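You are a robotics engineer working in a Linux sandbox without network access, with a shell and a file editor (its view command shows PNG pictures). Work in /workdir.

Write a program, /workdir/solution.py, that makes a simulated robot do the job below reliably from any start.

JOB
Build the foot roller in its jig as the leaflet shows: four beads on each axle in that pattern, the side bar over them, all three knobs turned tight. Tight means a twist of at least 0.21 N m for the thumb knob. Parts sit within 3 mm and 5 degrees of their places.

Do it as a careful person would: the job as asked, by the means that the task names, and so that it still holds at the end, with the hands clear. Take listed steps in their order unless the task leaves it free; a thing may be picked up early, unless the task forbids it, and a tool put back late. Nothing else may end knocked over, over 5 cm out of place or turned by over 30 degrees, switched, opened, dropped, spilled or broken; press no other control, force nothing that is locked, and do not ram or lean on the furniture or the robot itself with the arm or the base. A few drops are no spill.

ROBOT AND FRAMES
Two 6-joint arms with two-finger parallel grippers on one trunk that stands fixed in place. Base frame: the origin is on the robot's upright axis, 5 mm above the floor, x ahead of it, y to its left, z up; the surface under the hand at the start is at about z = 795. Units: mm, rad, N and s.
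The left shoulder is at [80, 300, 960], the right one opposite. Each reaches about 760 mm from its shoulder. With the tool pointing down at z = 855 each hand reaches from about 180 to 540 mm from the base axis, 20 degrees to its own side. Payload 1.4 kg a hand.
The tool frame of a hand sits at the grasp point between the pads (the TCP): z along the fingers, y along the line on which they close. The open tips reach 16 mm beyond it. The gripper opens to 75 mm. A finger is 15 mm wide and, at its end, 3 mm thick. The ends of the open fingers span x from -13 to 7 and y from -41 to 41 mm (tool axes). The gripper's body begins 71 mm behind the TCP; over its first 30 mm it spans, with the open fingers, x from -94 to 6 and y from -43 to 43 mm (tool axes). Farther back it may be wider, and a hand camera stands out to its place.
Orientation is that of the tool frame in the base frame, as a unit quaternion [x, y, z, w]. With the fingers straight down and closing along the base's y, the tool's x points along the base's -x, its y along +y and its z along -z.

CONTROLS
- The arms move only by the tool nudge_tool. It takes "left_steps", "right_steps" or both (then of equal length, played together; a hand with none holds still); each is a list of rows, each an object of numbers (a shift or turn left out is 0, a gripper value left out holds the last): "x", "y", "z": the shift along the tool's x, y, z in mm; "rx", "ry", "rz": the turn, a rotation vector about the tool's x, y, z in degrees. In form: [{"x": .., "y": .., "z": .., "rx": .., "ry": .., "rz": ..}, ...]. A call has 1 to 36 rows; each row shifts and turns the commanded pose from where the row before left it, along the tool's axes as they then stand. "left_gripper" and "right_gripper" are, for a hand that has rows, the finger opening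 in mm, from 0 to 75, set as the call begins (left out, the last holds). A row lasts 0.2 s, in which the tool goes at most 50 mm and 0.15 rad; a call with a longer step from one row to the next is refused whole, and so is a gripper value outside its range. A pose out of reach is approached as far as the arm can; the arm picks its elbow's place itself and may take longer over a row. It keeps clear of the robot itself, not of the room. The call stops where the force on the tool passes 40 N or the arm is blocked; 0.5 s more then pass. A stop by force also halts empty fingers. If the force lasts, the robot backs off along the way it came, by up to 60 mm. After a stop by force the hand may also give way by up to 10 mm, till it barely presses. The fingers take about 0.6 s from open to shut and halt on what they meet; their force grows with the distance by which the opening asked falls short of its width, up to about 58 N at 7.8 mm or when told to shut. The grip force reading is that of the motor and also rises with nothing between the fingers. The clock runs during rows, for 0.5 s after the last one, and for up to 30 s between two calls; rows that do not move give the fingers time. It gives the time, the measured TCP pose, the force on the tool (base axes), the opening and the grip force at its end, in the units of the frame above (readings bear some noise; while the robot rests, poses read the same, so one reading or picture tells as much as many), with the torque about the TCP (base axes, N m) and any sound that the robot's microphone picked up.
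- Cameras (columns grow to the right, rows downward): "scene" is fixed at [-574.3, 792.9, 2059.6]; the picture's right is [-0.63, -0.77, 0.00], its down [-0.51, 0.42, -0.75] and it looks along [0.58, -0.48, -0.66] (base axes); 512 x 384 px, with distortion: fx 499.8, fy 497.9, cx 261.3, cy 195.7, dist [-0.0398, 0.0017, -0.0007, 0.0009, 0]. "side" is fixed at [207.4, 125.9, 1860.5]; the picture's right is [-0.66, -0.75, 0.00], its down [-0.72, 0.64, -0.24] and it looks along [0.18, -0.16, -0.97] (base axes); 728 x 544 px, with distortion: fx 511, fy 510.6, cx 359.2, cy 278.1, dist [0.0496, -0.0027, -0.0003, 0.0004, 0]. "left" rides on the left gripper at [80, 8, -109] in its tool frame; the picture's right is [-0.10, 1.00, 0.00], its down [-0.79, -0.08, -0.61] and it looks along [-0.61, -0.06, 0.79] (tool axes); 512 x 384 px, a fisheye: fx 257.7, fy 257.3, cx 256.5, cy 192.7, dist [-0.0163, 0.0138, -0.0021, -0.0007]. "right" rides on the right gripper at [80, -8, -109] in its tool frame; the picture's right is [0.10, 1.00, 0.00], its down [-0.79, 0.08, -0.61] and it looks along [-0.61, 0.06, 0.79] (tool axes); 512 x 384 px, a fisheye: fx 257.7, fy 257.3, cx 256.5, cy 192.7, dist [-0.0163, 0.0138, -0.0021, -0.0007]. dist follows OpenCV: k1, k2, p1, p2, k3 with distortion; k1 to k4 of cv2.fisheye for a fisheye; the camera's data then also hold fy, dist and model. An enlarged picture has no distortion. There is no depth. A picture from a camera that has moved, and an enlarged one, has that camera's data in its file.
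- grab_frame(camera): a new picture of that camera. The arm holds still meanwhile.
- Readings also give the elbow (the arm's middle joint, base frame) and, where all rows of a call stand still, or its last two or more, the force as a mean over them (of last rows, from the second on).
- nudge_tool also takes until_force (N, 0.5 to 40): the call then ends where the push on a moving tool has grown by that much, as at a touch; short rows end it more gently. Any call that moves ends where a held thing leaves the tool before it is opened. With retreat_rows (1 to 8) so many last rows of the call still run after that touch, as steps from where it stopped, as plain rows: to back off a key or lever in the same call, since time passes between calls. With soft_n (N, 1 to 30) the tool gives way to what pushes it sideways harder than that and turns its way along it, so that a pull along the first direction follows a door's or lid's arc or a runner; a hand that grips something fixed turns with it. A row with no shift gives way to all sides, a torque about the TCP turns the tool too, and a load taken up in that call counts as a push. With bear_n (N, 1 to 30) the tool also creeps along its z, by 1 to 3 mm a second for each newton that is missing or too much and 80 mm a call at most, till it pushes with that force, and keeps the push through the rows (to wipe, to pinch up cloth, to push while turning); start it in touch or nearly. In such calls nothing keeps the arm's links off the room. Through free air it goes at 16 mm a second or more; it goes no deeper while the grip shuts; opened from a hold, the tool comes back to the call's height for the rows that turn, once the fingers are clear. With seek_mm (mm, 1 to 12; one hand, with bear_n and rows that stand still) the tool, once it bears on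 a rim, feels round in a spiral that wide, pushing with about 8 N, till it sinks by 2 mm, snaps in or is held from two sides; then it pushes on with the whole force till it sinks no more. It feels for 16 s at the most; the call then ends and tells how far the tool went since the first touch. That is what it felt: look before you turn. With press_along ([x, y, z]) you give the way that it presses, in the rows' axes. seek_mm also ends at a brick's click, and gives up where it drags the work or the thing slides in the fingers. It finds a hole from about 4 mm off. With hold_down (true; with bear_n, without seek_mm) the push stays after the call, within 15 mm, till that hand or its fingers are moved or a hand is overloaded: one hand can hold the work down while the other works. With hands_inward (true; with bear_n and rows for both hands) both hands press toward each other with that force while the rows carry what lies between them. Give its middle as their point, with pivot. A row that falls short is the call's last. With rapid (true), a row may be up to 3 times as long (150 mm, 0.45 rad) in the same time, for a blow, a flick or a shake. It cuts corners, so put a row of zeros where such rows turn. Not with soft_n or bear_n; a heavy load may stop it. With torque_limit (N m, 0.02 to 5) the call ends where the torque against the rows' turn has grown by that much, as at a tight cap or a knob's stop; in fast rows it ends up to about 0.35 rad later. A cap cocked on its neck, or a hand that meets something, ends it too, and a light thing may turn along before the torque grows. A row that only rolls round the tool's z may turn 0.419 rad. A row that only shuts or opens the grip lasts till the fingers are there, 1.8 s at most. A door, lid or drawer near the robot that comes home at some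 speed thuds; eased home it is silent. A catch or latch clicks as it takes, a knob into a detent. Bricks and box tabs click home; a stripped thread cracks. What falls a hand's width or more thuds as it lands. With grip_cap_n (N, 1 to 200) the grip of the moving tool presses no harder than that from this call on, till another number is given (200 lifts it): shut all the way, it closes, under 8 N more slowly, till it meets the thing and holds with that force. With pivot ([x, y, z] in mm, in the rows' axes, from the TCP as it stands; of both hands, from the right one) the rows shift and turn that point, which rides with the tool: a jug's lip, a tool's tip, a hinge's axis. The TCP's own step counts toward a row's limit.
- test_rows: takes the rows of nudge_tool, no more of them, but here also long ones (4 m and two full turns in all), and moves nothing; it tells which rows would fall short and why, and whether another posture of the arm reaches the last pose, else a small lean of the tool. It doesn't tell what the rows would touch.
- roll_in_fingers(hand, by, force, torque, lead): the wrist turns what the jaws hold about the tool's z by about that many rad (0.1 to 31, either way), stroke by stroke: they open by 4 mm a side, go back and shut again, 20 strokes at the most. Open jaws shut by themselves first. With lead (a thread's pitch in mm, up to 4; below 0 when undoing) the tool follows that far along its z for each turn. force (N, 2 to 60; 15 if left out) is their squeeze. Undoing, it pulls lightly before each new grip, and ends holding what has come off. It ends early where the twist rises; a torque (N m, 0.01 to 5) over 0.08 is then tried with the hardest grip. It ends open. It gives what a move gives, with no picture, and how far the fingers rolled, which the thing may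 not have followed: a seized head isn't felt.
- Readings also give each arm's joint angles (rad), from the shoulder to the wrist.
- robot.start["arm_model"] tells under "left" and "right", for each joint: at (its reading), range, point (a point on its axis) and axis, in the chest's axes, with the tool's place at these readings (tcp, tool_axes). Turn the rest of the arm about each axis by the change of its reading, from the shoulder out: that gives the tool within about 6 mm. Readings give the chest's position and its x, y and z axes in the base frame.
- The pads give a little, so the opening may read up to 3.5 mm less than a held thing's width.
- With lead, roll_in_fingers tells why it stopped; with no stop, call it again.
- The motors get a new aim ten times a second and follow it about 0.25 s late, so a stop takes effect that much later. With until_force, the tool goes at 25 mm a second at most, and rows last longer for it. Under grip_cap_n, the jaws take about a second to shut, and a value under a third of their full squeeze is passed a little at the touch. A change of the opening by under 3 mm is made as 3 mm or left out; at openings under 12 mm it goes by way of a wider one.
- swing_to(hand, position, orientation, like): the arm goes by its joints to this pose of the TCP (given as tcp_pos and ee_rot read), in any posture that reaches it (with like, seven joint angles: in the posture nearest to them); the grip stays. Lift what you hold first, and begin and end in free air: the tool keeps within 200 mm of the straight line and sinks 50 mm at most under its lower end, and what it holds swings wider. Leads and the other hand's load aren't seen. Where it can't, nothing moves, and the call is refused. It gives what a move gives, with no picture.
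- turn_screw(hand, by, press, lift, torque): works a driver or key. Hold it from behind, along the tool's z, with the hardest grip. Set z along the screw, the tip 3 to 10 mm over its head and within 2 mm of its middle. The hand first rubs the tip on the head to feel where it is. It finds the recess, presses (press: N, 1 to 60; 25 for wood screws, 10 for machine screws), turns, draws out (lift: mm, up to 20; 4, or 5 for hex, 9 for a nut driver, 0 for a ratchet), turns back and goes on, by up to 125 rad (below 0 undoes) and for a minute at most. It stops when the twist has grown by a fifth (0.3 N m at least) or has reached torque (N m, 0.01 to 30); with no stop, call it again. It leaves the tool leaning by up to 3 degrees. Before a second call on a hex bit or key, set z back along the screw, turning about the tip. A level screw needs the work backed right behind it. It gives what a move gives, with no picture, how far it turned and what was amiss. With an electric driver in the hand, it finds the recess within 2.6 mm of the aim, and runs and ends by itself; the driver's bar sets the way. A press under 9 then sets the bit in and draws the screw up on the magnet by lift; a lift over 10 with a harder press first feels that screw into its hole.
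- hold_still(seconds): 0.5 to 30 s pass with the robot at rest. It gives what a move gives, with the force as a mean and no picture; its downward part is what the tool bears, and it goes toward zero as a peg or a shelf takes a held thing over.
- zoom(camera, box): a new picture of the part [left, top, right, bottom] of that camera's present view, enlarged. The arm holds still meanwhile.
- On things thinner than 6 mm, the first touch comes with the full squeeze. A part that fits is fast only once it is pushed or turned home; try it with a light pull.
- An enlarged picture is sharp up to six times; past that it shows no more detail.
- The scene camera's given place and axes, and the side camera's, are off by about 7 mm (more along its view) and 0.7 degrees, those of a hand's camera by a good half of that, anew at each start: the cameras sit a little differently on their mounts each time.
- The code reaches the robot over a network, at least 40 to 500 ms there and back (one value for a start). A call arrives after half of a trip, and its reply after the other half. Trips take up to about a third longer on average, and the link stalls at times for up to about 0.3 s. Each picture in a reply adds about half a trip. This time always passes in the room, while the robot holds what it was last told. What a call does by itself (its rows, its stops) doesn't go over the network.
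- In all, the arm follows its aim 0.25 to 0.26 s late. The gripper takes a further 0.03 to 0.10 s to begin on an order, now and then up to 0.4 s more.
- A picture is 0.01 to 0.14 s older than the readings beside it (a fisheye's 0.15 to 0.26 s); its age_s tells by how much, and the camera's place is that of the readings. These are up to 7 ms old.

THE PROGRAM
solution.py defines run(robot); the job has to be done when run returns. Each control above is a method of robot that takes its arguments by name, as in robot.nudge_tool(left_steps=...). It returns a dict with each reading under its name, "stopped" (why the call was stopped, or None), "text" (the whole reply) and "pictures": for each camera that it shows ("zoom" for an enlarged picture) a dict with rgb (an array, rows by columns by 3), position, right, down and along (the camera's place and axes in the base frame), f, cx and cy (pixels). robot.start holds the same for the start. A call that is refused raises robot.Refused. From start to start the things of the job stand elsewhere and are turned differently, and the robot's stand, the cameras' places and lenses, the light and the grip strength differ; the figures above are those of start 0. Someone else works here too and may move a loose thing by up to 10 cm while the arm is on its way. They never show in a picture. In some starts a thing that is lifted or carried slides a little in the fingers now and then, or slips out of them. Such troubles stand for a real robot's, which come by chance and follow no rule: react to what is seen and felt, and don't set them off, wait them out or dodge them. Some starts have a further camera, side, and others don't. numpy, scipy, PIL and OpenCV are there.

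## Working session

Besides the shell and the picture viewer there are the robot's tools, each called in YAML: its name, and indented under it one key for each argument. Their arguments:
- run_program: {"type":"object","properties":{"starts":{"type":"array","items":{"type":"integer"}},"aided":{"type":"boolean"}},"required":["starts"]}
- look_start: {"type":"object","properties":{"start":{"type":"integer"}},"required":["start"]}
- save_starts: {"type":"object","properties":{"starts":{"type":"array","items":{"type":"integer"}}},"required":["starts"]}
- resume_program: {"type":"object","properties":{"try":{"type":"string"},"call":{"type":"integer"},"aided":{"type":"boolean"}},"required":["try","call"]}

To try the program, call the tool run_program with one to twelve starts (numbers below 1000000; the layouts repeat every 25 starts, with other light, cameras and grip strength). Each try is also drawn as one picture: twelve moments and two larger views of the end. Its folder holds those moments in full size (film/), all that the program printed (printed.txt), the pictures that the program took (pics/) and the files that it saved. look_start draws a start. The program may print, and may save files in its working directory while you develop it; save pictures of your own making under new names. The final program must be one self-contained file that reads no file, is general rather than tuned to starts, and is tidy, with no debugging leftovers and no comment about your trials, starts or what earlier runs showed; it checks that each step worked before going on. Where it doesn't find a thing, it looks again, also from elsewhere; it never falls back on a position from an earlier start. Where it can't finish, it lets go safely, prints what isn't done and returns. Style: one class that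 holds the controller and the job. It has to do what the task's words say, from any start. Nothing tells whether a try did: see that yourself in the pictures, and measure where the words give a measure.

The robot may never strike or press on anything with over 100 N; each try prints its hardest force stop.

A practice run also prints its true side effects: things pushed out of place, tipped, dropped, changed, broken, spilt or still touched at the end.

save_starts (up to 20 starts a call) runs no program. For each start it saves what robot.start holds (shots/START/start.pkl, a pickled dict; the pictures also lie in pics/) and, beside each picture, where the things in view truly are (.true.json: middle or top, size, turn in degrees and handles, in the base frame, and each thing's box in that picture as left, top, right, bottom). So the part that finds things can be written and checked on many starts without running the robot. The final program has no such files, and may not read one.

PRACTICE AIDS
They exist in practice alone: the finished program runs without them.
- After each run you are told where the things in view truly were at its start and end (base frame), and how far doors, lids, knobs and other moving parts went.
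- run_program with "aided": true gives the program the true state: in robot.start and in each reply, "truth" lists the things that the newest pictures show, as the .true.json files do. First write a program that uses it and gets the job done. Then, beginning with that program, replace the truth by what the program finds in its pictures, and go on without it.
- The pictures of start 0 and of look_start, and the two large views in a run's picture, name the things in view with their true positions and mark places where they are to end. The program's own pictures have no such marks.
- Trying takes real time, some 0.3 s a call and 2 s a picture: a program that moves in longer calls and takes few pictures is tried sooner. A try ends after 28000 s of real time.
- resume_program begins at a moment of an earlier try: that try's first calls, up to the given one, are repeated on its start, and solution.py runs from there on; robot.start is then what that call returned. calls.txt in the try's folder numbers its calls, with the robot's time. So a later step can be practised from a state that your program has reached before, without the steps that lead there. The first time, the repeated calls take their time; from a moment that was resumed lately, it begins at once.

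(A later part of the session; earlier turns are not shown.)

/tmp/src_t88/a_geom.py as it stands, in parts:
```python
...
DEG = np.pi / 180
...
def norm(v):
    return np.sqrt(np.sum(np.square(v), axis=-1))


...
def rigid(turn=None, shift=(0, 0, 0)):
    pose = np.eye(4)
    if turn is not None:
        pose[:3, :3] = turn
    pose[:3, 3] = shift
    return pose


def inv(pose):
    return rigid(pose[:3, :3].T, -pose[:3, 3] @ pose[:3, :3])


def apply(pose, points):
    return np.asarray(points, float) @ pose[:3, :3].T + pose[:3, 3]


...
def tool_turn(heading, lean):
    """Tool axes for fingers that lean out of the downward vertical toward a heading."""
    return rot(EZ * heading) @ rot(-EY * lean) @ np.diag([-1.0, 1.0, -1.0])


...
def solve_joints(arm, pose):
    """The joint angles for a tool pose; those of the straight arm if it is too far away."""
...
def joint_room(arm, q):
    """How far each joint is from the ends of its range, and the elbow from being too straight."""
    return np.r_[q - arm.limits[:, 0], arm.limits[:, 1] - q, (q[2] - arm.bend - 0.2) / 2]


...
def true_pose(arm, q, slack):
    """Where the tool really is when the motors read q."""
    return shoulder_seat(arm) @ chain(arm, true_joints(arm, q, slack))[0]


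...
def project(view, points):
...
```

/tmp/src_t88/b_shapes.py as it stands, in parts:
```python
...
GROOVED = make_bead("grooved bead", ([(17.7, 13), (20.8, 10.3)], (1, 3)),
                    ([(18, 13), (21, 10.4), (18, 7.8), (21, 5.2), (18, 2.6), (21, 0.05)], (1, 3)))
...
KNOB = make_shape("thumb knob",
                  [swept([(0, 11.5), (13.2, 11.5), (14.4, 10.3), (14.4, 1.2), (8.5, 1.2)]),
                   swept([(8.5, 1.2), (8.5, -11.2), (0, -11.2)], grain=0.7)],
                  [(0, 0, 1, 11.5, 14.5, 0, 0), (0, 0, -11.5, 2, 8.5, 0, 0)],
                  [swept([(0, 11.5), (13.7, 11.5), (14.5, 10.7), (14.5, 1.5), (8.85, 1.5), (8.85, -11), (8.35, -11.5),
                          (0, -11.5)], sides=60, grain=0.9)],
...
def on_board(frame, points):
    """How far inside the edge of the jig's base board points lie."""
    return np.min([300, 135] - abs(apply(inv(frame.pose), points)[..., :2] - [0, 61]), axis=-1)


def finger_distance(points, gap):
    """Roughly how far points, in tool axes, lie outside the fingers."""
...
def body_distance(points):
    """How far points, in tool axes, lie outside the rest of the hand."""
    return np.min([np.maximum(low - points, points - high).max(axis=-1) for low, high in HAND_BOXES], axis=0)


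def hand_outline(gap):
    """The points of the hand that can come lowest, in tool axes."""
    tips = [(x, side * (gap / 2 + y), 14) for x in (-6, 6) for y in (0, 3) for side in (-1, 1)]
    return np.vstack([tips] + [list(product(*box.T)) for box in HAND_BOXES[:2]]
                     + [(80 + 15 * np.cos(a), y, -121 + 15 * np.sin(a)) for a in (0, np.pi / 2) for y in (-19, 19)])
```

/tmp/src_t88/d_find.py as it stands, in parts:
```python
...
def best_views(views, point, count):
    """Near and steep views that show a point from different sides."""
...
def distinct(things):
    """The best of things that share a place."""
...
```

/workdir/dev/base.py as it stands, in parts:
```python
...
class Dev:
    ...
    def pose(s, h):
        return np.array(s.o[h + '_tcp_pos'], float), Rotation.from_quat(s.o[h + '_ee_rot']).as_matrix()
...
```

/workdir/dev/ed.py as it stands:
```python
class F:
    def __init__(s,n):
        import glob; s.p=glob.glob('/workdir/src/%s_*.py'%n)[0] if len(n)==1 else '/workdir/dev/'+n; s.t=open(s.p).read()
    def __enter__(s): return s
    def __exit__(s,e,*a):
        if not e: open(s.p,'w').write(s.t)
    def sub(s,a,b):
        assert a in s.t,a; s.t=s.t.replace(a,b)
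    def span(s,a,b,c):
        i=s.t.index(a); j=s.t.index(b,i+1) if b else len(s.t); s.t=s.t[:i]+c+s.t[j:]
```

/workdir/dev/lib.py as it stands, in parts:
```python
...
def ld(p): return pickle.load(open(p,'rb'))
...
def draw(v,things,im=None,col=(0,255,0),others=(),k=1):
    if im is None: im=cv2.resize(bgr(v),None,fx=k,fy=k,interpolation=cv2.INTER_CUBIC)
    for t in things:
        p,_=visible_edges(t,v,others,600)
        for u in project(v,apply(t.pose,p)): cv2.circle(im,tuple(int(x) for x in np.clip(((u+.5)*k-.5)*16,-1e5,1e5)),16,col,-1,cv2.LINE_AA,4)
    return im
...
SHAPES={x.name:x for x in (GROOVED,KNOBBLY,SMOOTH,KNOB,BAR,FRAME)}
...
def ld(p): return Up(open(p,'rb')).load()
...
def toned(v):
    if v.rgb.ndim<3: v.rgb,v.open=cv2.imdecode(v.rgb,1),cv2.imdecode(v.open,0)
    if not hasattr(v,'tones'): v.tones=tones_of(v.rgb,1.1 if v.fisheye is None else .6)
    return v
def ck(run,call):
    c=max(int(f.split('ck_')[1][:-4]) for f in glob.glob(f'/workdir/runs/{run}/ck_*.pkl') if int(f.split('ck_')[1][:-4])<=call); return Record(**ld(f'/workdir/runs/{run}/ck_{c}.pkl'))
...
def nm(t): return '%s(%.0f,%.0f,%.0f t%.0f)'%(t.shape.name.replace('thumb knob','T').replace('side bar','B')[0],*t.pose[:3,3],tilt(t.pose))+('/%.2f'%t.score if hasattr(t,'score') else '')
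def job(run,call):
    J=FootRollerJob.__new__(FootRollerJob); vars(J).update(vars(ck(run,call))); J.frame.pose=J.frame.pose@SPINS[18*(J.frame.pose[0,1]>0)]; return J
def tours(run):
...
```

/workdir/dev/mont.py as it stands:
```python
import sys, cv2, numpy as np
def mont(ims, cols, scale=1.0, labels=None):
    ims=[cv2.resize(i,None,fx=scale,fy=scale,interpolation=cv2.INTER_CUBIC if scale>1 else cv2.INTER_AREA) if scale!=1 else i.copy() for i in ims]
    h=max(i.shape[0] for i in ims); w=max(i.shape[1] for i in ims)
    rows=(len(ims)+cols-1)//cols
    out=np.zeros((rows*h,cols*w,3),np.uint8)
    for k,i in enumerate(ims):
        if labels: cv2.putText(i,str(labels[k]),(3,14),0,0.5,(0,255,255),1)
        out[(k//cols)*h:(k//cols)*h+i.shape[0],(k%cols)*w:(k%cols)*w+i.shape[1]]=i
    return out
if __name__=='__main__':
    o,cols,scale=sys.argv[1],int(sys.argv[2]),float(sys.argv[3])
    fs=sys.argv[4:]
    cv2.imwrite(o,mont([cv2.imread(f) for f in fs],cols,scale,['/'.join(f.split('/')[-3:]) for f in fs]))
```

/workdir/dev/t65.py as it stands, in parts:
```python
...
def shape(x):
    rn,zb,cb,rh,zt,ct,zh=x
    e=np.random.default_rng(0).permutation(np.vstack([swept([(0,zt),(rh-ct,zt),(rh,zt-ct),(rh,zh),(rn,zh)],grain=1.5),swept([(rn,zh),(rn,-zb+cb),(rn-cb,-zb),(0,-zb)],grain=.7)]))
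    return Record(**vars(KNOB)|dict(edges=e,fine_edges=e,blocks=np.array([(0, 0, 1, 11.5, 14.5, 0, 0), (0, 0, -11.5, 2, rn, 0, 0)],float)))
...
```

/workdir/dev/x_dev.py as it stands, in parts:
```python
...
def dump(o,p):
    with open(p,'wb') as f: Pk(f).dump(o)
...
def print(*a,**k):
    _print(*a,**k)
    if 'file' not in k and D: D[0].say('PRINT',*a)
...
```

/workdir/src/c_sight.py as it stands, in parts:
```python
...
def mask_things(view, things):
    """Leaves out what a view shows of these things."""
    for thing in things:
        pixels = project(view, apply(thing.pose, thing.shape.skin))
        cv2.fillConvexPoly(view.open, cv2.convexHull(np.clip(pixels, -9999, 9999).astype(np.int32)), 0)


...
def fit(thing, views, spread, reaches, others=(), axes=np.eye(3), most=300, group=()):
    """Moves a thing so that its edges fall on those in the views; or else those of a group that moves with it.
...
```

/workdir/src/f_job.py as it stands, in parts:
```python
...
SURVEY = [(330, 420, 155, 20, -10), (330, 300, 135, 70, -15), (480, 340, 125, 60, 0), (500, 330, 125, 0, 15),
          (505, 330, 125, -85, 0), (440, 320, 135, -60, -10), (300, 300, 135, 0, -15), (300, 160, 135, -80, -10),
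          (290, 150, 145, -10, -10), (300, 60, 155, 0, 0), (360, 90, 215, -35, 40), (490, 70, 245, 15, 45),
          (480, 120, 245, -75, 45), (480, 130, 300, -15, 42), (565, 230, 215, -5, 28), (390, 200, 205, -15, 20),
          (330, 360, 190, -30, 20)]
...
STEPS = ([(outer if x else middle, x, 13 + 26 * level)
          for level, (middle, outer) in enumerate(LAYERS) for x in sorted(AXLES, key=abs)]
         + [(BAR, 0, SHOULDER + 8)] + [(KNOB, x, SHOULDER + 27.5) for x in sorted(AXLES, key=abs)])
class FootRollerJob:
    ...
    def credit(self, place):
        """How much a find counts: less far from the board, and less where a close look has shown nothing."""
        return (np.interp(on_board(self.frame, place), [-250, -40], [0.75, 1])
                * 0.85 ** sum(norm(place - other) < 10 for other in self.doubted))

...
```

View /workdir/v/a.png

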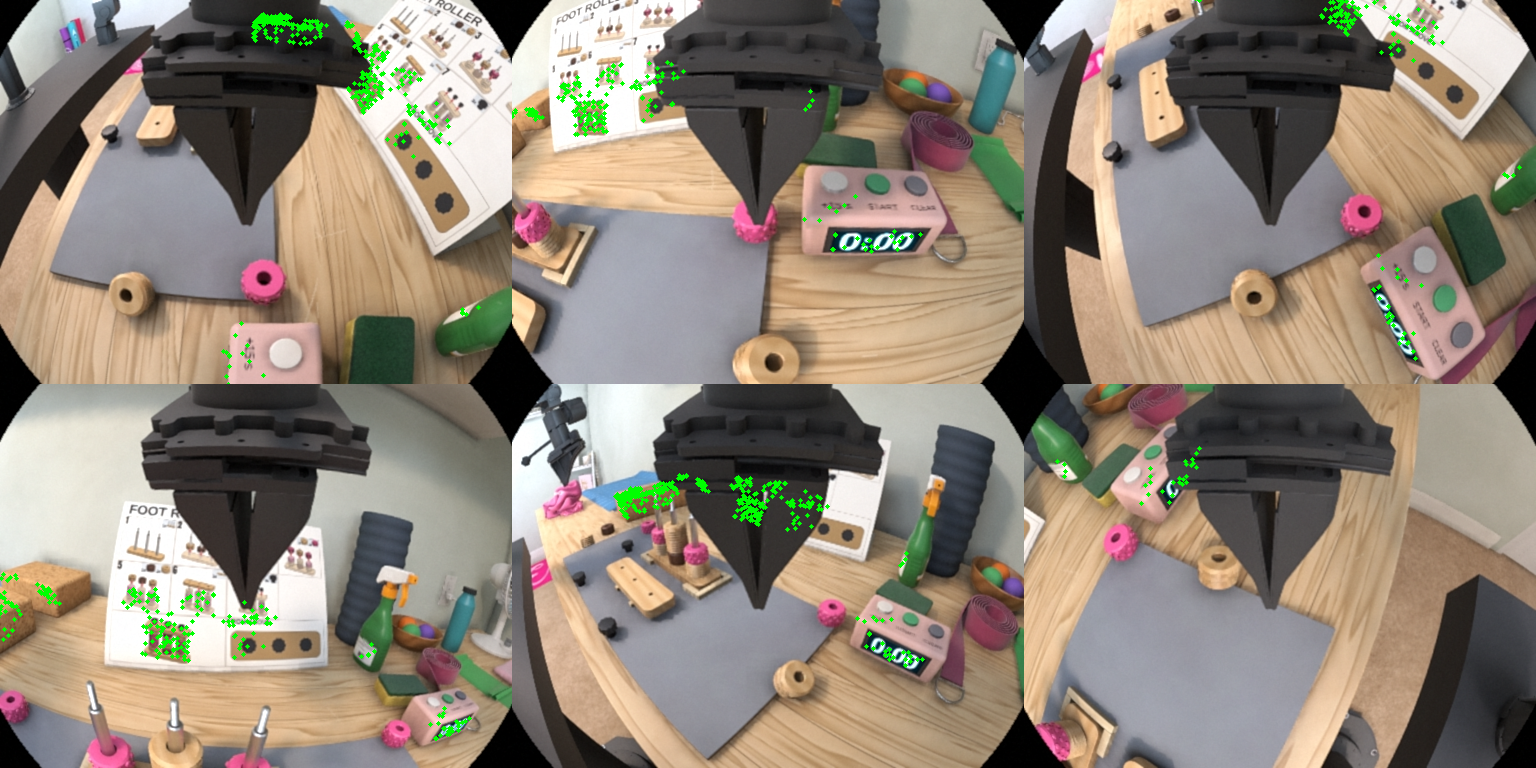

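```bash
cd /workdir/dev && cat > t91.py <<'E'
from lib import *
out=[]
for d in sorted(glob.glob('/workdir/runs/03[1-3]*')+glob.glob('/workdir/runs/02[89]*')):
    run=d.split('/')[-1]
    try: arms,data,moves=ld(d+'/data.pkl'); C=ck(run,100).clutter
    except Exception as e: print(run,e); continue
    R=[]
    for c,tag,m in moves:
        for a,mm in zip(arms,m):
            if norm(mm[1]-mm[2])<1e-3: continue
            T=true_pose(a,mm[1],np.zeros(6)); L=apply(inv(T),C)
            dist=np.minimum(finger_distance(L,mm[5]),body_distance(L)); i=dist.argmin()
            if dist[i]<45: R.append((round(dist[i]),c,tag,a.name,C[i].round().tolist()))
    seen=[]
    for r in sorted(R):
        if all(abs(r[1]-s[1])>15 for s in seen): seen.append(r)
    n=len(C)//4; t=C[:n]; t=t[(t[:,1]<-300)&(t[:,2]<70)]
    print(run,int(run.split('start')[1])%25,len(t),seen)
E
OMP_NUM_THREADS=1 python3 t91.py | cut -c1-260 | head -60
```

```text
028_start35 10 46 []
028_start36 11 32 [(24, 189, 'take', 'right', [564.0, -356.0, 52.0]), (34, 455, 'take', 'right', [564.0, -356.0, 52.0]), (39, 11, 'tour', 'left', [547.0, 369.0, 74.0])]
028_start38 13 38 [(13, 9, 'tour', 'left', [486.0, 343.0, 74.0]), (23, 446, 'take', 'right', [499.0, -372.0, 57.0]), (27, 373, 'take', 'left', [613.0, 331.0, 73.0]), (35, 43, 'tour', 'right', [499.0, -372.0, 57.0])]
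028_start39 14 34 [(9, 9, 'tour', 'left', [491.0, 342.0, 76.0]), (27, 535, 'tour', 'left', [513.0, 343.0, 75.0]), (29, 75, 'take', 'right', [491.0, -384.0, 12.0]), (33, 643, 'tour', 'left', [466.0, 335.0, 72.0]), (34, 686, 'tour', 'right', [490.0, -381.0, 49.0
028_start40 15 22 [(10, 9, 'tour', 'left', [496.0, 320.0, 76.0]), (24, 72, 'take', 'right', [474.0, -410.0, 55.0]), (37, 332, 'take', 'right', [474.0, -410.0, 55.0])]
028_start41 16 23 []
028_start42 17 25 [(33, 402, 'take', 'left', [524.0, 287.0, 56.0]), (33, 737, 'tour', 'left', [541.0, 302.0, 74.0]), (42, 9, 'tour', 'left', [524.0, 287.0, 56.0])]
028_start43 18 17 [(20, 9, 'tour', 'left', [495.0, 327.0, 75.0]), (25, 485, 'tour', 'left', [504.0, 357.0, 76.0]), (34, 208, 'tour', 'left', [512.0, 357.0, 76.0])]
028_start44 19 7 [(38, 463, 'take', 'left', [561.0, 199.0, 70.0]), (39, 612, '', 'left', [561.0, 199.0, 70.0]), (39, 724, 'take', 'left', [539.0, 212.0, 74.0])]
028_start45 20 24 [(14, 564, 'take', 'left', [545.0, 282.0, 68.0]), (43, 467, 'tour', 'left', [545.0, 278.0, 71.0])]
028_start46 21 42 [(41, 45, 'tour', 'right', [514.0, -369.0, 47.0])]
028_start49 24 19 [(7, 9, 'tour', 'left', [489.0, 328.0, 76.0]), (30, 74, 'take', 'right', [495.0, -417.0, 58.0])]
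029_start26 1 47 [(5, 817, '', 'left', [495.0, 366.0, 65.0]), (23, 9, 'tour', 'left', [513.0, 357.0, 74.0]), (26, 836, 'tour', 'left', [516.0, 381.0, 76.0]), (26, 1548, 'tour', 'left', [506.0, 365.0, 75.0]), (28, 1325, 'tour', 'left', [535.0, 365.0, 77.0]), (3
029_start27 2 23 [(12, 9, 'tour', 'left', [476.0, 347.0, 76.0]), (25, 517, 'tour', 'left', [472.0, 320.0, 76.0]), (26, 628, 'tour', 'left', [493.0, 330.0, 76.0]), (27, 269, 'tour', 'left', [502.0, 339.0, 76.0]), (27, 790, 'tour', 'left', [508.0, 364.0, 77.0]),
029_start28 3 19 [(22, 9, 'tour', 'left', [511.0, 335.0, 71.0])]
029_start29 4 24 [(20, 515, '', 'left', [592.0, 330.0, 76.0]), (32, 435, 'take', 'right', [506.0, -392.0, 47.0]), (36, 1172, 'tour', 'right', [506.0, -392.0, 47.0])]
029_start30 5 31 [(34, 147, 'take', 'left', [582.0, 332.0, 7.0])]
029_start31 6 23 [(21, 477, 'take', 'right', [706.0, -73.0, 51.0]), (30, 1120, 'tour', 'left', [526.0, 298.0, 74.0]), (31, 11, 'tour', 'left', [538.0, 324.0, 78.0]), (31, 597, '', 'right', [490.0, -499.0, 42.0]), (32, 616, 'tour', 'left', [534.0, 351.0, 73.0])
029_start32 7 21 [(16, 984, 'take', 'right', [534.0, -475.0, 45.0]), (21, 384, 'take', 'left', [581.0, 262.0, 10.0]), (26, 455, 'take', 'right', [535.0, -477.0, 43.0]), (34, 233, 'take', 'right', [534.0, -475.0, 11.0]), (38, 858, 'take', 'right', [534.0, -475.
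029_start33 8 47 [(12, 416, 'take', 'right', [470.0, -366.0, 46.0]), (20, 43, 'tour', 'right', [490.0, -357.0, 59.0]), (22, 828, 'tour', 'left', [532.0, 354.0, 70.0]), (23, 9, 'tour', 'left', [501.0, 360.0, 55.0]), (26, 1113, 'tour', 'left', [502.0, 376.0, 76.
029_start34 9 22 [(9, 1339, 'take', 'right', [506.0, -408.0, 59.0]), (43, 1359, 'tour', 'left', [567.0, 321.0, 75.0]), (43, 1554, 'take', 'right', [490.0, -416.0, 44.0])]
029_start37 12 41 [(14, 562, 'take', 'left', [418.0, 412.0, 7.0]), (17, 743, '', 'left', [411.0, 391.0, 22.0]), (18, 74, 'take', 'left', [411.0, 393.0, 24.0]), (41, 619, '', 'left', [617.0, 386.0, 74.0]), (44, 1139, 'take', 'left', [411.0, 391.0, 22.0])]
029_start47 22 19 [(32, 334, 'take', 'left', [505.0, 437.0, 67.0]), (37, 740, 'tour', 'right', [547.0, -336.0, 60.0]), (39, 45, 'tour', 'right', [530.0, -327.0, 58.0])]
029_start48 23 34 [(13, 74, 'take', 'right', [630.0, -371.0, 38.0])]
031_start50 0 31 [(11, 320, 'take', 'right', [515.0, -366.0, 47.0]), (23, 9, 'tour', 'left', [504.0, 354.0, 76.0]), (37, 389, 'take', 'left', [493.0, 370.0, 74.0]), (43, 45, 'tour', 'right', [511.0, -382.0, 51.0]), (44, 424, 'take', 'right', [505.0, -442.0, 45
031_start51 1 35 [(20, 9, 'tour', 'left', [512.0, 358.0, 75.0]), (38, 43, 'tour', 'right', [522.0, -366.0, 58.0]), (40, 409, 'take', 'right', [515.0, -351.0, 50.0]), (41, 74, 'take', 'left', [506.0, 355.0, 66.0]), (44, 480, 'take', 'left', [502.0, 362.0, 74.0]
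031_start52 2 26 [(8, 9, 'tour', 'left', [501.0, 328.0, 76.0]), (24, 72, 'take', 'right', [544.0, -408.0, 49.0]), (28, 422, 'tour', 'left', [477.0, 353.0, 76.0]), (36, 139, 'take', 'left', [474.0, 292.0, 65.0]), (39, 651, 'tour', 'left', [469.0, 327.0, 75.0])]
031_start53 3 13 [(26, 9, 'tour', 'left', [510.0, 331.0, 67.0]), (34, 845, 'tour', 'left', [517.0, 353.0, 74.0]), (35, 109, 'take', 'right', [513.0, -398.0, 53.0])]
031_start54 4 27 [(22, 378, 'take', 'right', [504.0, -385.0, 49.0]), (37, 410, 'take', 'right', [508.0, -403.0, 58.0])]
031_start55 5 35 [(40, 136, 'take', 'left', [587.0, 336.0, 29.0])]
031_start56 6 28 [(24, 11, 'tour', 'left', [532.0, 330.0, 75.0]), (29, 262, 'tour', 'left', [524.0, 292.0, 75.0]), (41, 559, 'take', 'left', [521.0, 277.0, 75.0])]
031_start58 8 37 [(13, 396, 'take', 'right', [472.0, -348.0, 57.0]), (22, 9, 'tour', 'left', [491.0, 358.0, 71.0]), (23, 832, 'tour', 'left', [519.0, 362.0, 75.0]), (26, 1292, 'tour', 'left', [491.0, 358.0, 71.0]), (26, 1838, 'tour', 'left', [491.0, 358.0, 71.
031_start62 12 51 []
031_start66 16 26 [(18, 377, 'take', 'left', [594.0, 226.0, 71.0])]
031_start69 19 6 [(33, 454, 'take', 'left', [551.0, 205.0, 74.0]), (44, 1104, 'tour', 'left', [557.0, 285.0, 73.0])]
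031_start73 23 31 [(17, 74, 'take', 'right', [635.0, -371.0, 50.0])]
032_start76 1 38 [(17, 9, 'tour', 'left', [511.0, 354.0, 74.0]), (30, 455, 'take', 'left', [499.0, 372.0, 74.0]), (34, 43, 'tour', 'right', [520.0, -369.0, 59.0]), (41, 389, 'take', 'right', [516.0, -351.0, 49.0]), (45, 75, 'take', 'left', [502.0, 362.0, 74.0]
032_start77 2 15 [(7, 9, 'tour', 'left', [500.0, 328.0, 75.0]), (26, 599, 'tour', 'left', [464.0, 308.0, 71.0]), (28, 119, 'tour', 'left', [477.0, 352.0, 75.0]), (39, 299, 'tour', 'left', [469.0, 326.0, 74.0]), (45, 500, 'take', 'left', [474.0, 291.0, 65.0])]
032_start78 3 29 [(16, 9, 'tour', 'left', [513.0, 326.0, 74.0]), (26, 192, 'tour', 'left', [516.0, 348.0, 74.0]), (29, 111, 'take', 'right', [509.0, -396.0, 57.0]), (31, 491, 'tour', 'left', [513.0, 326.0, 74.0]), (35, 1118, '', 'left', [524.0, 321.0, 72.0]), 
032_start79 4 18 []
032_start80 5 26 [(34, 143, 'take', 'left', [583.0, 332.0, 8.0])]
032_start83 8 37 [(13, 520, 'take', 'right', [470.0, -367.0, 45.0]), (14, 1062, 'take', 'right', [470.0, -367.0, 45.0]), (22, 11, 'tour', 'left', [514.0, 360.0, 72.0]), (26, 43, 'tour', 'right', [483.0, -345.0, 47.0]), (30, 234, 'tour', 'right', [476.0, -355.0
032_start87 12 43 []
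032_start90 15 21 [(10, 9, 'tour', 'left', [497.0, 320.0, 76.0]), (28, 74, 'take', 'right', [474.0, -412.0, 54.0]), (28, 819, 'tour', 'left', [516.0, 343.0, 76.0]), (40, 312, 'take', 'right', [474.0, -412.0, 54.0])]
032_start91 16 24 [(29, 501, 'take', 'left', [591.0, 228.0, 44.0])]
032_start94 19 9 [(24, 677, 'take', 'left', [540.0, 213.0, 74.0])]
032_start95 20 12 [(42, 833, 'tour', 'left', [552.0, 296.0, 74.0]), (43, 390, 'take', 'right', [525.0, -454.0, 51.0])]
032_start98 23 34 [(16, 74, 'take', 'right', [635.0, -370.0, 50.0])]
033_start75 0 32 [(12, 593, 'take', 'right', [512.0, -363.0, 49.0]), (17, 9, 'tour', 'left', [493.0, 349.0, 73.0]), (22, 472, 'take', 'right', [512.0, -363.0, 49.0]), (26, 490, 'tour', 'left', [488.0, 353.0, 60.0]), (35, 709, 'take', 'left', [490.0, 359.0, 71.
033_start81 6 22 [(32, 11, 'tour', 'left', [534.0, 332.0, 75.0]), (38, 531, 'tour', 'left', [524.0, 292.0, 74.0]), (39, 796, 'take', 'left', [518.0, 281.0, 71.0]), (43, 633, 'take', 'left', [727.0, -6.0, 103.0])]
033_start82 7 12 [(23, 459, 'take', 'right', [534.0, -470.0, 49.0]), (33, 295, 'take', 'right', [534.0, -470.0, 49.0])]
033_start84 9 33 [(26, 906, '', 'left', [565.0, 325.0, 73.0])]
```

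```bash
cd /workdir/dev && cat > t92.py <<'E'
from lib import *
Z={}
for d in sorted(glob.glob('/workdir/runs/03[1-3]*')+glob.glob('/workdir/runs/02[89]*')):
    run=d.split('/')[-1]
    arms,data,moves=ld(d+'/data.pkl')
    M=[m for m in moves if m[1]=='tour'][:34]
    for i,(c,tag,m) in enumerate(M):
        a=arms[i//17]; T=true_pose(a,m[i//17][1],np.zeros(6)); P=apply(T,hand_outline(0))
        Z.setdefault(i,[]).append(P[P[:,2].argmin()])
for i in range(34):
    z=np.array(Z[i]); a=arms[i//17]
    x,y,h,hd,ln=SURVEY[i%17]
    rooms=[joint_room(a,solve_joints(a,rigid(tool_turn(hd*DEG*a.side,ln*DEG),[x,y*a.side,795+h+u]))).min() for u in (0,10,20,30)]
    print(i%17,SURVEY[i%17],z.mean(0).round(),'min %.0f sd %.0f'%(z[:,2].min(),z[:,2].std()),np.round(rooms,2))
E
OMP_NUM_THREADS=1 python3 t92.py | head -60
```

```text
0 (330, 420, 155, 20, -10) [329. 420. 135.] min 127 sd 6 [ 0.12  0.08  0.04 -0.  ]
1 (330, 300, 135, 70, -15) [330. 304. 111.] min 100 sd 6 [0.31 0.28 0.24 0.2 ]
2 (480, 340, 125, 60, 0) [477. 342. 109.] min 99 sd 6 [0.19 0.15 0.11 0.06]
3 (500, 330, 125, 0, 15) [492. 332.  94.] min 83 sd 6 [0.41 0.39 0.37 0.35]
4 (505, 330, 125, -85, 0) [500. 334. 108.] min 98 sd 6 [0.19 0.15 0.1  0.06]
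5 (440, 320, 135, -60, -10) [444. 318. 106.] min 97 sd 5 [0.16 0.12 0.08 0.04]
6 (300, 300, 135, 0, -15) [301. 300. 113.] min 104 sd 6 [0.19 0.15 0.11 0.07]
7 (300, 160, 135, -80, -10) [300. 160. 110.] min 100 sd 5 [0.29 0.25 0.21 0.17]
8 (290, 150, 145, -10, -10) [291. 152. 124.] min 115 sd 6 [0.2  0.16 0.12 0.09]
9 (300, 60, 155, 0, 0) [297.  64. 136.] min 126 sd 6 [0.26 0.22 0.18 0.14]
10 (360, 90, 215, -35, 40) [359.  88. 188.] min 172 sd 7 [0.74 0.72 0.7  0.67]
11 (490, 70, 245, 15, 45) [491.  74. 222.] min 206 sd 7 [0.32 0.29 0.26 0.22]
12 (480, 120, 245, -75, 45) [484. 116. 214.] min 199 sd 7 [0.36 0.33 0.29 0.26]
13 (480, 130, 300, -15, 42) [481. 131. 267.] min 248 sd 8 [0.37 0.34 0.3  0.26]
14 (565, 230, 215, -5, 28) [560. 232. 193.] min 179 sd 7 [ 0.13  0.07 -0.02 -0.08]
15 (390, 200, 205, -15, 20) [386. 204. 179.] min 169 sd 6 [0.48 0.44 0.4  0.36]
16 (330, 360, 190, -30, 20) [331. 361. 167.] min 154 sd 6 [0.44 0.4  0.36 0.32]
0 (330, 420, 155, 20, -10) [ 328. -423.  134.] min 124 sd 6 [ 0.12  0.08  0.04 -0.  ]
1 (330, 300, 135, 70, -15) [ 328. -306.  111.] min 101 sd 6 [0.31 0.28 0.24 0.2 ]
2 (480, 340, 125, 60, 0) [ 476. -342.  109.] min 100 sd 5 [0.19 0.15 0.11 0.06]
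3 (500, 330, 125, 0, 15) [ 492. -334.   95.] min 85 sd 6 [0.41 0.39 0.37 0.35]
4 (505, 330, 125, -85, 0) [ 499. -336.  109.] min 101 sd 5 [0.19 0.15 0.1  0.06]
5 (440, 320, 135, -60, -10) [ 443. -318.  105.] min 96 sd 5 [0.16 0.12 0.08 0.04]
6 (300, 300, 135, 0, -15) [ 301. -300.  111.] min 101 sd 6 [0.19 0.15 0.11 0.07]
7 (300, 160, 135, -80, -10) [ 296. -157.  109.] min 98 sd 6 [0.29 0.25 0.21 0.17]
8 (290, 150, 145, -10, -10) [ 290. -150.  124.] min 113 sd 6 [0.2  0.16 0.12 0.09]
9 (300, 60, 155, 0, 0) [293. -64. 136.] min 127 sd 5 [0.26 0.22 0.18 0.14]
10 (360, 90, 215, -35, 40) [357. -86. 192.] min 170 sd 10 [0.74 0.72 0.7  0.67]
11 (490, 70, 245, 15, 45) [490. -73. 225.] min 208 sd 9 [0.32 0.29 0.26 0.22]
12 (480, 120, 245, -75, 45) [ 483. -115.  217.] min 198 sd 9 [0.36 0.33 0.29 0.26]
13 (480, 130, 300, -15, 42) [ 480. -130.  270.] min 249 sd 10 [0.37 0.34 0.3  0.26]
14 (565, 230, 215, -5, 28) [ 562. -233.  195.] min 181 sd 7 [ 0.13  0.07 -0.02 -0.08]
15 (390, 200, 205, -15, 20) [ 386. -203.  181.] min 170 sd 7 [0.48 0.44 0.4  0.36]
16 (330, 360, 190, -30, 20) [ 330. -362.  169.] min 156 sd 7 [0.44 0.4  0.36 0.32]
```

```bash
cd /workdir/dev && cat > t93.py <<'E'
from lib import *
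import re
rows=[]
for p in sorted(glob.glob('finds/*.pkl')):
    run,c=re.match(r'finds/(.*)_(\d+).pkl',p).groups(); c=int(c)
    if 'is built' not in open(f'/workdir/runs/{run}/printed.txt').read(): continue
    takes=[]; last=None; downs=[]
    for l in open(f'/workdir/runs/{run}/log.txt'):
        m=re.match(r'\[(\d+) \d+\] take \w+ (\w)\((-?\d+),(-?\d+),(-?\d+)',l)
        if m: last=(int(m[1]),m[2],np.array(list(map(float,m.groups()[2:]))))
        if '  gap' in l and last[0]>=c: takes.append(last)
    F=pickle.load(open(p,'rb'))
    for f in F: f.shape=SHAPES[f.shape]
    J=job(run,c); missing={s.name for s,_,_ in STEPS[len(J.built):]}
    for f in distinct([f for f in F if f.ok and f.score>.25]):
        f.true=any(t[1]==nm(f)[0] and norm(t[2]-f.pose[:3,3])<9 for t in takes); f.run=run; f.c=c; f.credit=J.credit(f.pose[:3,3]); f.need=f.shape.name in missing
        rows.append(f)
pickle.dump([Record(**vars(f)|dict(shape=f.shape.name)) for f in rows],open('labelled.pkl','wb'))
for sh in SHAPES.values():
    T=[f for f in rows if f.shape is sh and f.true]; N=[f for f in rows if f.shape is sh and not f.true and f.need]
    print(sh.name,len(T),len(N))
    for f in sorted(T,key=lambda f:f.score)[:6]: print('   T',f.run,f.c,nm(f),round(f.support),'%.2f'%f.credit,f.stray)
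    for f in sorted(N,key=lambda f:-f.score)[:12 if sh is GROOVED else 5]: print('   F',f.run,f.c,nm(f),round(f.support),'%.2f'%f.credit,f.stray)
E
OMP_NUM_THREADS=1 python3 t93.py | head -80
```

```text
grooved bead 57 562
   T 032_start91 500 g(578,-419,20 t25)/0.34 193 1.00 True
   T 031_start66 535 g(649,-288,12 t3)/0.34 265 0.97 True
   T 031_start66 674 g(650,-288,12 t4)/0.38 281 0.97 True
   T 032_start95 572 g(664,-190,13 t2)/0.42 322 0.94 True
   T 032_start95 283 g(418,266,13 t2)/0.43 316 0.95 False
   T 031_start56 349 g(355,-488,12 t1)/0.43 324 0.95 True
   F 032_start95 814 g(579,-69,27 t118)/0.59 134 1.00 True
   F 032_start78 398 g(695,16,15 t42)/0.46 311 0.87 True
   F 032_start91 691 g(770,-231,26 t33)/0.46 304 0.83 True
   F 032_start95 572 g(486,-29,44 t104)/0.45 64 1.00 True
   F 032_start95 814 g(707,-73,17 t42)/0.45 286 0.89 True
   F 031_start66 535 g(776,-261,27 t33)/0.45 324 0.82 True
   F 032_start83 276 g(669,-12,14 t41)/0.45 313 0.86 True
   F 031_start56 349 g(718,158,16 t37)/0.44 319 0.85 True
   F 032_start95 283 g(742,-127,19 t41)/0.44 320 0.85 True
   F 031_start66 674 g(784,-217,21 t31)/0.44 279 0.82 True
   F 031_start55 598 g(745,58,23 t36)/0.44 282 0.90 True
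   F 032_start78 582 g(556,2,24 t112)/0.44 251 1.00 True
knobbly bead 39 16
   T 032_start80 388 k(634,105,18 t26)/0.50 314 1.00 False
   T 031_start56 349 k(558,-154,18 t21)/0.50 301 1.00 False
   T 031_start56 349 k(667,-315,15 t3)/0.53 331 0.89 False
   T 032_start95 283 k(585,-16,18 t27)/0.58 368 1.00 False
   T 032_start78 398 k(567,-98,16 t19)/0.58 354 1.00 False
   T 032_start77 210 k(431,82,21 t2)/0.60 356 1.00 False
   F 032_start94 325 k(510,9,21 t3)/0.66 394 1.00 False
   F 032_start77 386 k(715,-584,24 t24)/0.38 239 0.79 True
   F 032_start95 572 k(668,-635,21 t30)/0.36 202 0.79 True
   F 032_start78 398 k(661,-586,15 t30)/0.34 209 0.77 True
   F 032_start80 388 k(733,-564,19 t28)/0.33 210 0.79 True
smooth bead 15 102
   T 032_start77 210 s(279,217,12 t2)/0.56 326 1.00 False
   T 032_start94 325 s(290,-528,13 t3)/0.60 367 0.95 False
   T 031_start52 513 s(278,218,13 t1)/0.61 355 1.00 False
   T 032_start77 386 s(279,218,12 t2)/0.62 361 1.00 False
   T 032_start77 688 s(279,217,12 t1)/0.63 367 1.00 False
   T 032_start94 540 s(290,-528,13 t2)/0.65 392 0.95 False
   F 032_start78 282 s(714,125,14 t36)/0.43 266 0.85 True
   F 032_start94 325 s(530,-552,29 t36)/0.42 255 0.95 True
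   F 032_start95 572 s(538,-177,30 t51)/0.41 75 1.00 True
   F 032_start78 282 s(736,96,26 t38)/0.40 251 0.82 False
   F 032_start78 582 s(733,-144,15 t33)/0.40 251 0.83 True
thumb knob 81 221
   T 031_start52 738 T(538,96,10 t7)/0.45 199 1.00 False
   T 031_start66 535 T(603,-242,10 t9)/0.46 181 1.00 False
   T 032_start91 691 T(599,-245,10 t7)/0.48 217 1.00 False
   T 032_start77 386 T(537,95,10 t6)/0.49 217 1.00 False
   T 032_start77 688 T(538,96,8 t3)/0.49 227 1.00 False
   T 031_start52 513 T(538,96,10 t9)/0.51 209 1.00 False
   F 032_start95 283 T(495,-145,45 t134)/0.47 56 1.00 True
   F 032_start91 500 T(553,-184,18 t173)/0.42 34 1.00 True
   F 032_start98 1560 T(646,-519,8 t96)/0.39 229 0.82 True
   F 032_start77 386 T(548,-457,23 t114)/0.39 249 0.96 True
   F 031_start52 513 T(489,-108,36 t63)/0.39 22 1.00 True
side bar 24 2
   T 032_start94 834 B(569,-211,8 t1)/0.55 394 1.00 False
   T 032_start91 691 B(420,-148,24 t2)/0.62 470 1.00 False
   T 031_start52 513 B(368,-97,25 t0)/0.63 497 1.00 False
   T 032_start77 210 B(368,-97,25 t0)/0.64 501 1.00 False
   T 032_start87 561 B(456,12,25 t1)/0.65 497 1.00 False
   T 032_start94 540 B(359,-152,24 t2)/0.65 510 1.00 False
   F 032_start95 814 B(761,-202,23 t11)/0.31 247 0.82 False
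   F 031_start55 598 B(808,-197,21 t7)/0.26 204 0.83 False
frame 0 0
```

```bash
cd /workdir/dev && cat > t94.py <<'E'
from lib import *
from collections import Counter
rows=pickle.load(open('labelled.pkl','rb'))
for f in rows: f.shape=SHAPES[f.shape]
G={}
for f in rows: G.setdefault((f.run,f.c),[]).append(f)
Js={k:job(*k) for k in G}
def old(f,J): return f.score*f.credit
def new(f,J,a=0.7,b=30):
    p=f.pose[:3,3]; ob=on_board(J.frame,p)
    low=apply(f.pose,f.shape.skin)[:,2].min()
    lean=f.shape is not KNOB and 0.2<abs(f.pose[2,2])<0.975
    return f.score*f.credit*(a if ob<-25 and (lean or low>5) else 1)*min(1,f.support/b)
for name,fn in (('old',old),('a',lambda f,J:new(f,J,.7,1)),('b',lambda f,J:new(f,J,1,150)),('ab',lambda f,J:new(f,J,.7,150))):
    bad=0; marg=[]
    for k,F in G.items():
        J=Js[k]
        for sh in SHAPES.values():
            T=[f for f in F if f.shape is sh and f.true]; N=[f for f in F if f.shape is sh and not f.true]
            if T and N:
                t=min(T,key=lambda f:fn(f,J)); n=max(N,key=lambda f:fn(f,J)); marg.append((fn(t,J)-fn(n,J),k,nm(t),nm(n),round(n.support)))
    marg.sort()
    print(name,sum(m[0]<0 for m in marg),np.round([m[0] for m in marg[:12]],2))
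for m in marg[:10]: print(m)
E
OMP_NUM_THREADS=1 python3 t94.py | head -80; grep -E "take .*g\(57" ../runs/032_start91/log.txt | head;  grep -A6 -E "take .*g\(57" ../runs/032_start91/log.txt | cut -c1-200 | head -20
```

```text
old 5 [-0.17 -0.06 -0.04 -0.02 -0.01  0.01  0.02  0.03  0.03  0.05  0.05  0.06]
a 4 [-0.17 -0.06 -0.02 -0.01  0.02  0.03  0.03  0.04  0.05  0.06  0.06  0.07]
b 5 [-0.11 -0.04 -0.02 -0.01 -0.01  0.01  0.02  0.03  0.03  0.05  0.05  0.06]
ab 4 [-0.11 -0.02 -0.01 -0.01  0.02  0.03  0.03  0.04  0.05  0.06  0.06  0.07]
(np.float64(-0.11074060229476901), ('032_start95', 814), 'g(664,-189,12 t2)/0.45', 'g(579,-69,27 t118)/0.59', 134)
(np.float64(-0.021579434334338732), ('032_start94', 325), 'k(521,-374,18 t22)/0.64', 'k(510,9,21 t3)/0.66', 394)
(np.float64(-0.012433259359671767), ('032_start95', 572), 'g(664,-190,13 t2)/0.42', 'g(270,-6,22 t98)/0.40', 270)
(np.float64(-0.010229318446069169), ('031_start66', 535), 'g(649,-288,12 t3)/0.34', 'g(263,-443,24 t96)/0.34', 223)
(np.float64(0.01842048924593237), ('032_start95', 283), 'g(418,266,13 t2)/0.43', 'g(583,111,22 t130)/0.39', 257)
(np.float64(0.03306959346038363), ('031_start56', 349), 'g(355,-488,12 t1)/0.43', 'g(262,72,18 t75)/0.38', 240)
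(np.float64(0.03458244873359467), ('032_start95', 925), 'g(664,-189,13 t2)/0.44', 'g(579,-233,20 t62)/0.37', 243)
(np.float64(0.036128843567293956), ('031_start66', 674), 'g(650,-288,12 t4)/0.38', 'g(418,-91,49 t42)/0.33', 150)
(np.float64(0.0463047117213351), ('032_start94', 540), 'g(393,-497,13 t2)/0.44', 'g(274,98,22 t104)/0.39', 231)
(np.float64(0.060221369302377925), ('032_start91', 500), 'g(578,-419,20 t25)/0.34', 'g(281,-409,20 t71)/0.28', 197)
[691 1389] take right g(579,-419,19 t23) lean 50 head -6 merit 11.8
[691 1389] take right g(579,-419,19 t23) lean 50 head -6 merit 11.8
[698 1425]   settle True 3 [0.4 0.4 0.1 | -0.6 -0.0 0.0]
[701 1430]   fit@701 see_load 0.45 [0.3 -1.4 -0.2 | 0.4 0.5 0.4]
[701 1430]   fit@694 take 0.70 [0.1 -0.4 -0.2 | -0.8 0.9 -0.1]
[701 1430]  gap 41.0 load [-0.75 -0.   -0.67 -0.88  0.62  5.18]
[705 1443]  way lean 48 head -5 low 0 sweep 0 merit -5.5 eye [420. 157. 190.]
[708 1444]   fit@707 see_load 0.53 [-0.1 0.5 -0.0 | 1.7 -0.7 -0.8] [ 58.   -3.5 150.2] [ 0.6  0.5 -1.3  1.6 -0.7 -0.7]
```

```bash
cd /workdir/dev && python3 - <<'E'
from ed import F
with F('c') as f:
    f.sub("""        found.score = found.support / (len(points) + 10)
    return found
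""","""        found.score = found.support / (len(points) + 10)
    found.weakest = eigvalsh(across.T * agreement @ across, across.T @ across + 10 * np.eye(3))[0]
    return found
""")
    f.sub("support=0.0, score=0.0)","support=0.0, score=0.0, weakest=0.0)")
with F('a') as f:
    f.sub("import block_diag","import block_diag, eigvalsh")
E
cat > t95.py <<'E'
from lib import *
rows=pickle.load(open('labelled.pkl','rb'))
for f in rows: f.shape=SHAPES[f.shape]
G={}
for f in rows: G.setdefault(f.run,{}).setdefault(f.c,[]).append(f)
for run in G:
    for T in tours(run):
        c=T[-1].call
        if c not in G[run]: continue
        J=job(run,T[0].call); V=[toned(v) for v in T]
        for v in V: mask_things(v,J.built)
        for f in G[run][c]:
            near=best_views(V,f.pose[:3,3],6)
            g=fit(f,near,[.3]*3+[4]*3,(1.5,1),others=[J.frame]+J.built if f.stray else ())
            f.weakest=g.weakest; f.score2=g.score; f.support2=g.support
            if (run,c)==('032_start95',814) and f.score>.58 and f.shape is GROOVED:
                out=[]
                for v in near:
                    u=project(v,f.pose[:3,3]).astype(int); im=draw(v,[f],k=3); im=np.pad(im,((200,200),(200,200),(0,0)))
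                    out.append(im[3*u[1]:3*u[1]+400,3*u[0]:3*u[0]+400][::-1,::-1])
                cv2.imwrite('/workdir/v/a.png',np.hstack(out[:4]))
        for v in T: v.tones=v.rgb=None
pickle.dump([Record(**vars(f)|dict(shape=f.shape.name)) for f in rows],open('labelled2.pkl','wb'))
for sh in SHAPES.values():
    T=[f for f in rows if f.shape is sh and f.true]; N=[f for f in rows if f.shape is sh and not f.true and f.need]
    print(sh.name,len(T),len(N))
    for f in sorted(T,key=lambda f:f.weakest)[:6]: print('   T',f.run,f.c,nm(f),round(f.support),'%.2f w %.2f'%(f.score2,f.weakest),f.stray)
    for f in sorted(N,key=lambda f:-f.weakest)[:12 if sh is GROOVED else 5]: print('   F',f.run,f.c,nm(f),round(f.support),'%.2f w %.2f'%(f.score2,f.weakest),f.stray)
E
OMP_NUM_THREADS=1 python3 t95.py | head -80
```

```text
grooved bead 57 562
   T 032_start91 500 g(578,-419,20 t25)/0.34 193 0.33 w 0.16 True
   T 032_start91 691 g(579,-419,19 t23)/0.44 321 0.40 w 0.18 False
   T 032_start95 572 g(664,-190,13 t2)/0.42 322 0.42 w 0.23 True
   T 031_start66 535 g(649,-288,12 t3)/0.34 265 0.34 w 0.30 True
   T 032_start95 814 g(664,-189,12 t2)/0.45 343 0.45 w 0.30 True
   T 032_start95 925 g(664,-189,13 t2)/0.44 342 0.44 w 0.30 False
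   F 032_start95 572 g(456,-433,19 t95)/0.30 214 0.36 w 0.21 True
   F 032_start78 582 g(524,-432,27 t95)/0.31 219 0.31 w 0.20 True
   F 032_start95 283 g(415,-432,16 t85)/0.29 207 0.35 w 0.20 True
   F 032_start83 276 g(271,307,49 t107)/0.29 205 0.29 w 0.19 True
   F 032_start78 398 g(519,342,22 t108)/0.34 246 0.32 w 0.19 True
   F 031_start52 513 g(738,-197,31 t97)/0.26 198 0.28 w 0.18 True
   F 032_start95 925 g(335,-426,23 t96)/0.32 214 0.32 w 0.18 True
   F 032_start78 582 g(518,342,21 t110)/0.31 209 0.32 w 0.18 True
   F 032_start94 325 g(241,-459,18 t101)/0.29 192 0.29 w 0.18 True
   F 032_start95 925 g(390,-427,22 t97)/0.35 265 0.35 w 0.18 True
   F 032_start95 814 g(415,-434,15 t87)/0.32 239 0.34 w 0.18 True
   F 032_start94 325 g(738,-492,27 t106)/0.34 251 0.34 w 0.17 True
knobbly bead 39 16
   T 031_start56 349 k(558,-154,18 t21)/0.50 301 0.48 w 0.37 False
   T 031_start56 349 k(667,-315,15 t3)/0.53 331 0.51 w 0.40 False
   T 032_start80 388 k(634,105,18 t26)/0.50 314 0.50 w 0.40 False
   T 031_start56 349 k(541,-18,21 t5)/0.61 338 0.62 w 0.44 False
   T 032_start95 283 k(365,-474,12 t3)/0.65 402 0.65 w 0.45 False
   T 032_start83 276 k(493,166,21 t4)/0.62 372 0.61 w 0.47 False
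   F 032_start94 325 k(510,9,21 t3)/0.66 394 0.66 w 0.59 False
   F 032_start83 276 k(633,-582,17 t86)/0.26 166 0.26 w 0.13 True
   F 032_start77 386 k(715,-584,24 t24)/0.38 239 0.37 w 0.12 True
   F 032_start83 276 k(623,-530,19 t31)/0.30 192 0.31 w 0.11 True
   F 032_start80 388 k(733,-564,19 t28)/0.33 210 0.30 w 0.10 True
smooth bead 15 102
   T 032_start94 540 s(290,-528,13 t2)/0.65 392 0.64 w 0.45 False
   T 032_start94 325 s(290,-528,13 t3)/0.60 367 0.60 w 0.45 False
   T 032_start77 210 s(279,217,12 t2)/0.56 326 0.56 w 0.51 False
   T 031_start52 513 s(278,218,13 t1)/0.61 355 0.62 w 0.53 False
   T 031_start56 349 s(268,200,17 t18)/0.66 390 0.67 w 0.55 False
   T 032_start77 386 s(279,218,12 t2)/0.62 361 0.63 w 0.57 False
   F 032_start78 582 s(749,133,32 t40)/0.29 170 0.30 w 0.26 False
   F 032_start94 325 s(720,-194,28 t67)/0.32 189 0.32 w 0.26 True
   F 032_start77 386 s(788,-591,30 t99)/0.25 153 0.31 w 0.25 True
   F 032_start78 282 s(751,-396,26 t89)/0.38 232 0.37 w 0.23 True
   F 032_start77 688 s(776,104,33 t42)/0.27 155 0.27 w 0.23 False
thumb knob 81 221
   T 031_start52 513 T(538,96,10 t9)/0.51 209 0.50 w 0.37 False
   T 031_start52 738 T(538,96,10 t7)/0.45 199 0.45 w 0.38 False
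   T 031_start66 674 T(604,-242,10 t13)/0.54 184 0.51 w 0.41 False
   T 032_start77 210 T(538,96,9 t4)/0.53 216 0.52 w 0.41 False
   T 032_start95 572 T(292,-143,12 t66)/0.56 315 0.56 w 0.43 False
   T 032_start77 386 T(537,95,10 t6)/0.49 217 0.49 w 0.43 False
   F 032_start90 901 T(721,31,21 t95)/0.33 200 0.33 w 0.26 True
   F 032_start77 210 T(332,-414,16 t94)/0.31 171 0.31 w 0.24 True
   F 032_start95 572 T(796,-187,20 t33)/0.28 120 0.28 w 0.23 True
   F 032_start95 283 T(759,-28,20 t96)/0.32 195 0.28 w 0.22 True
   F 032_start77 210 T(398,-410,9 t8)/0.27 88 0.27 w 0.22 True
side bar 24 2
   T 032_start94 834 B(569,-211,8 t1)/0.55 394 0.59 w 0.50 False
   T 032_start94 540 B(359,-152,24 t2)/0.65 510 0.66 w 0.54 False
   T 032_start91 691 B(420,-148,24 t2)/0.62 470 0.65 w 0.55 False
   T 032_start77 210 B(368,-97,25 t0)/0.64 501 0.62 w 0.56 False
   T 031_start52 513 B(368,-97,25 t0)/0.63 497 0.63 w 0.57 False
   T 031_start66 535 B(423,-146,23 t1)/0.67 521 0.66 w 0.57 False
   F 031_start55 598 B(808,-197,21 t7)/0.26 204 0.27 w 0.14 False
   F 032_start95 814 B(761,-202,23 t11)/0.31 247 0.32 w 0.11 False
frame 0 0
```

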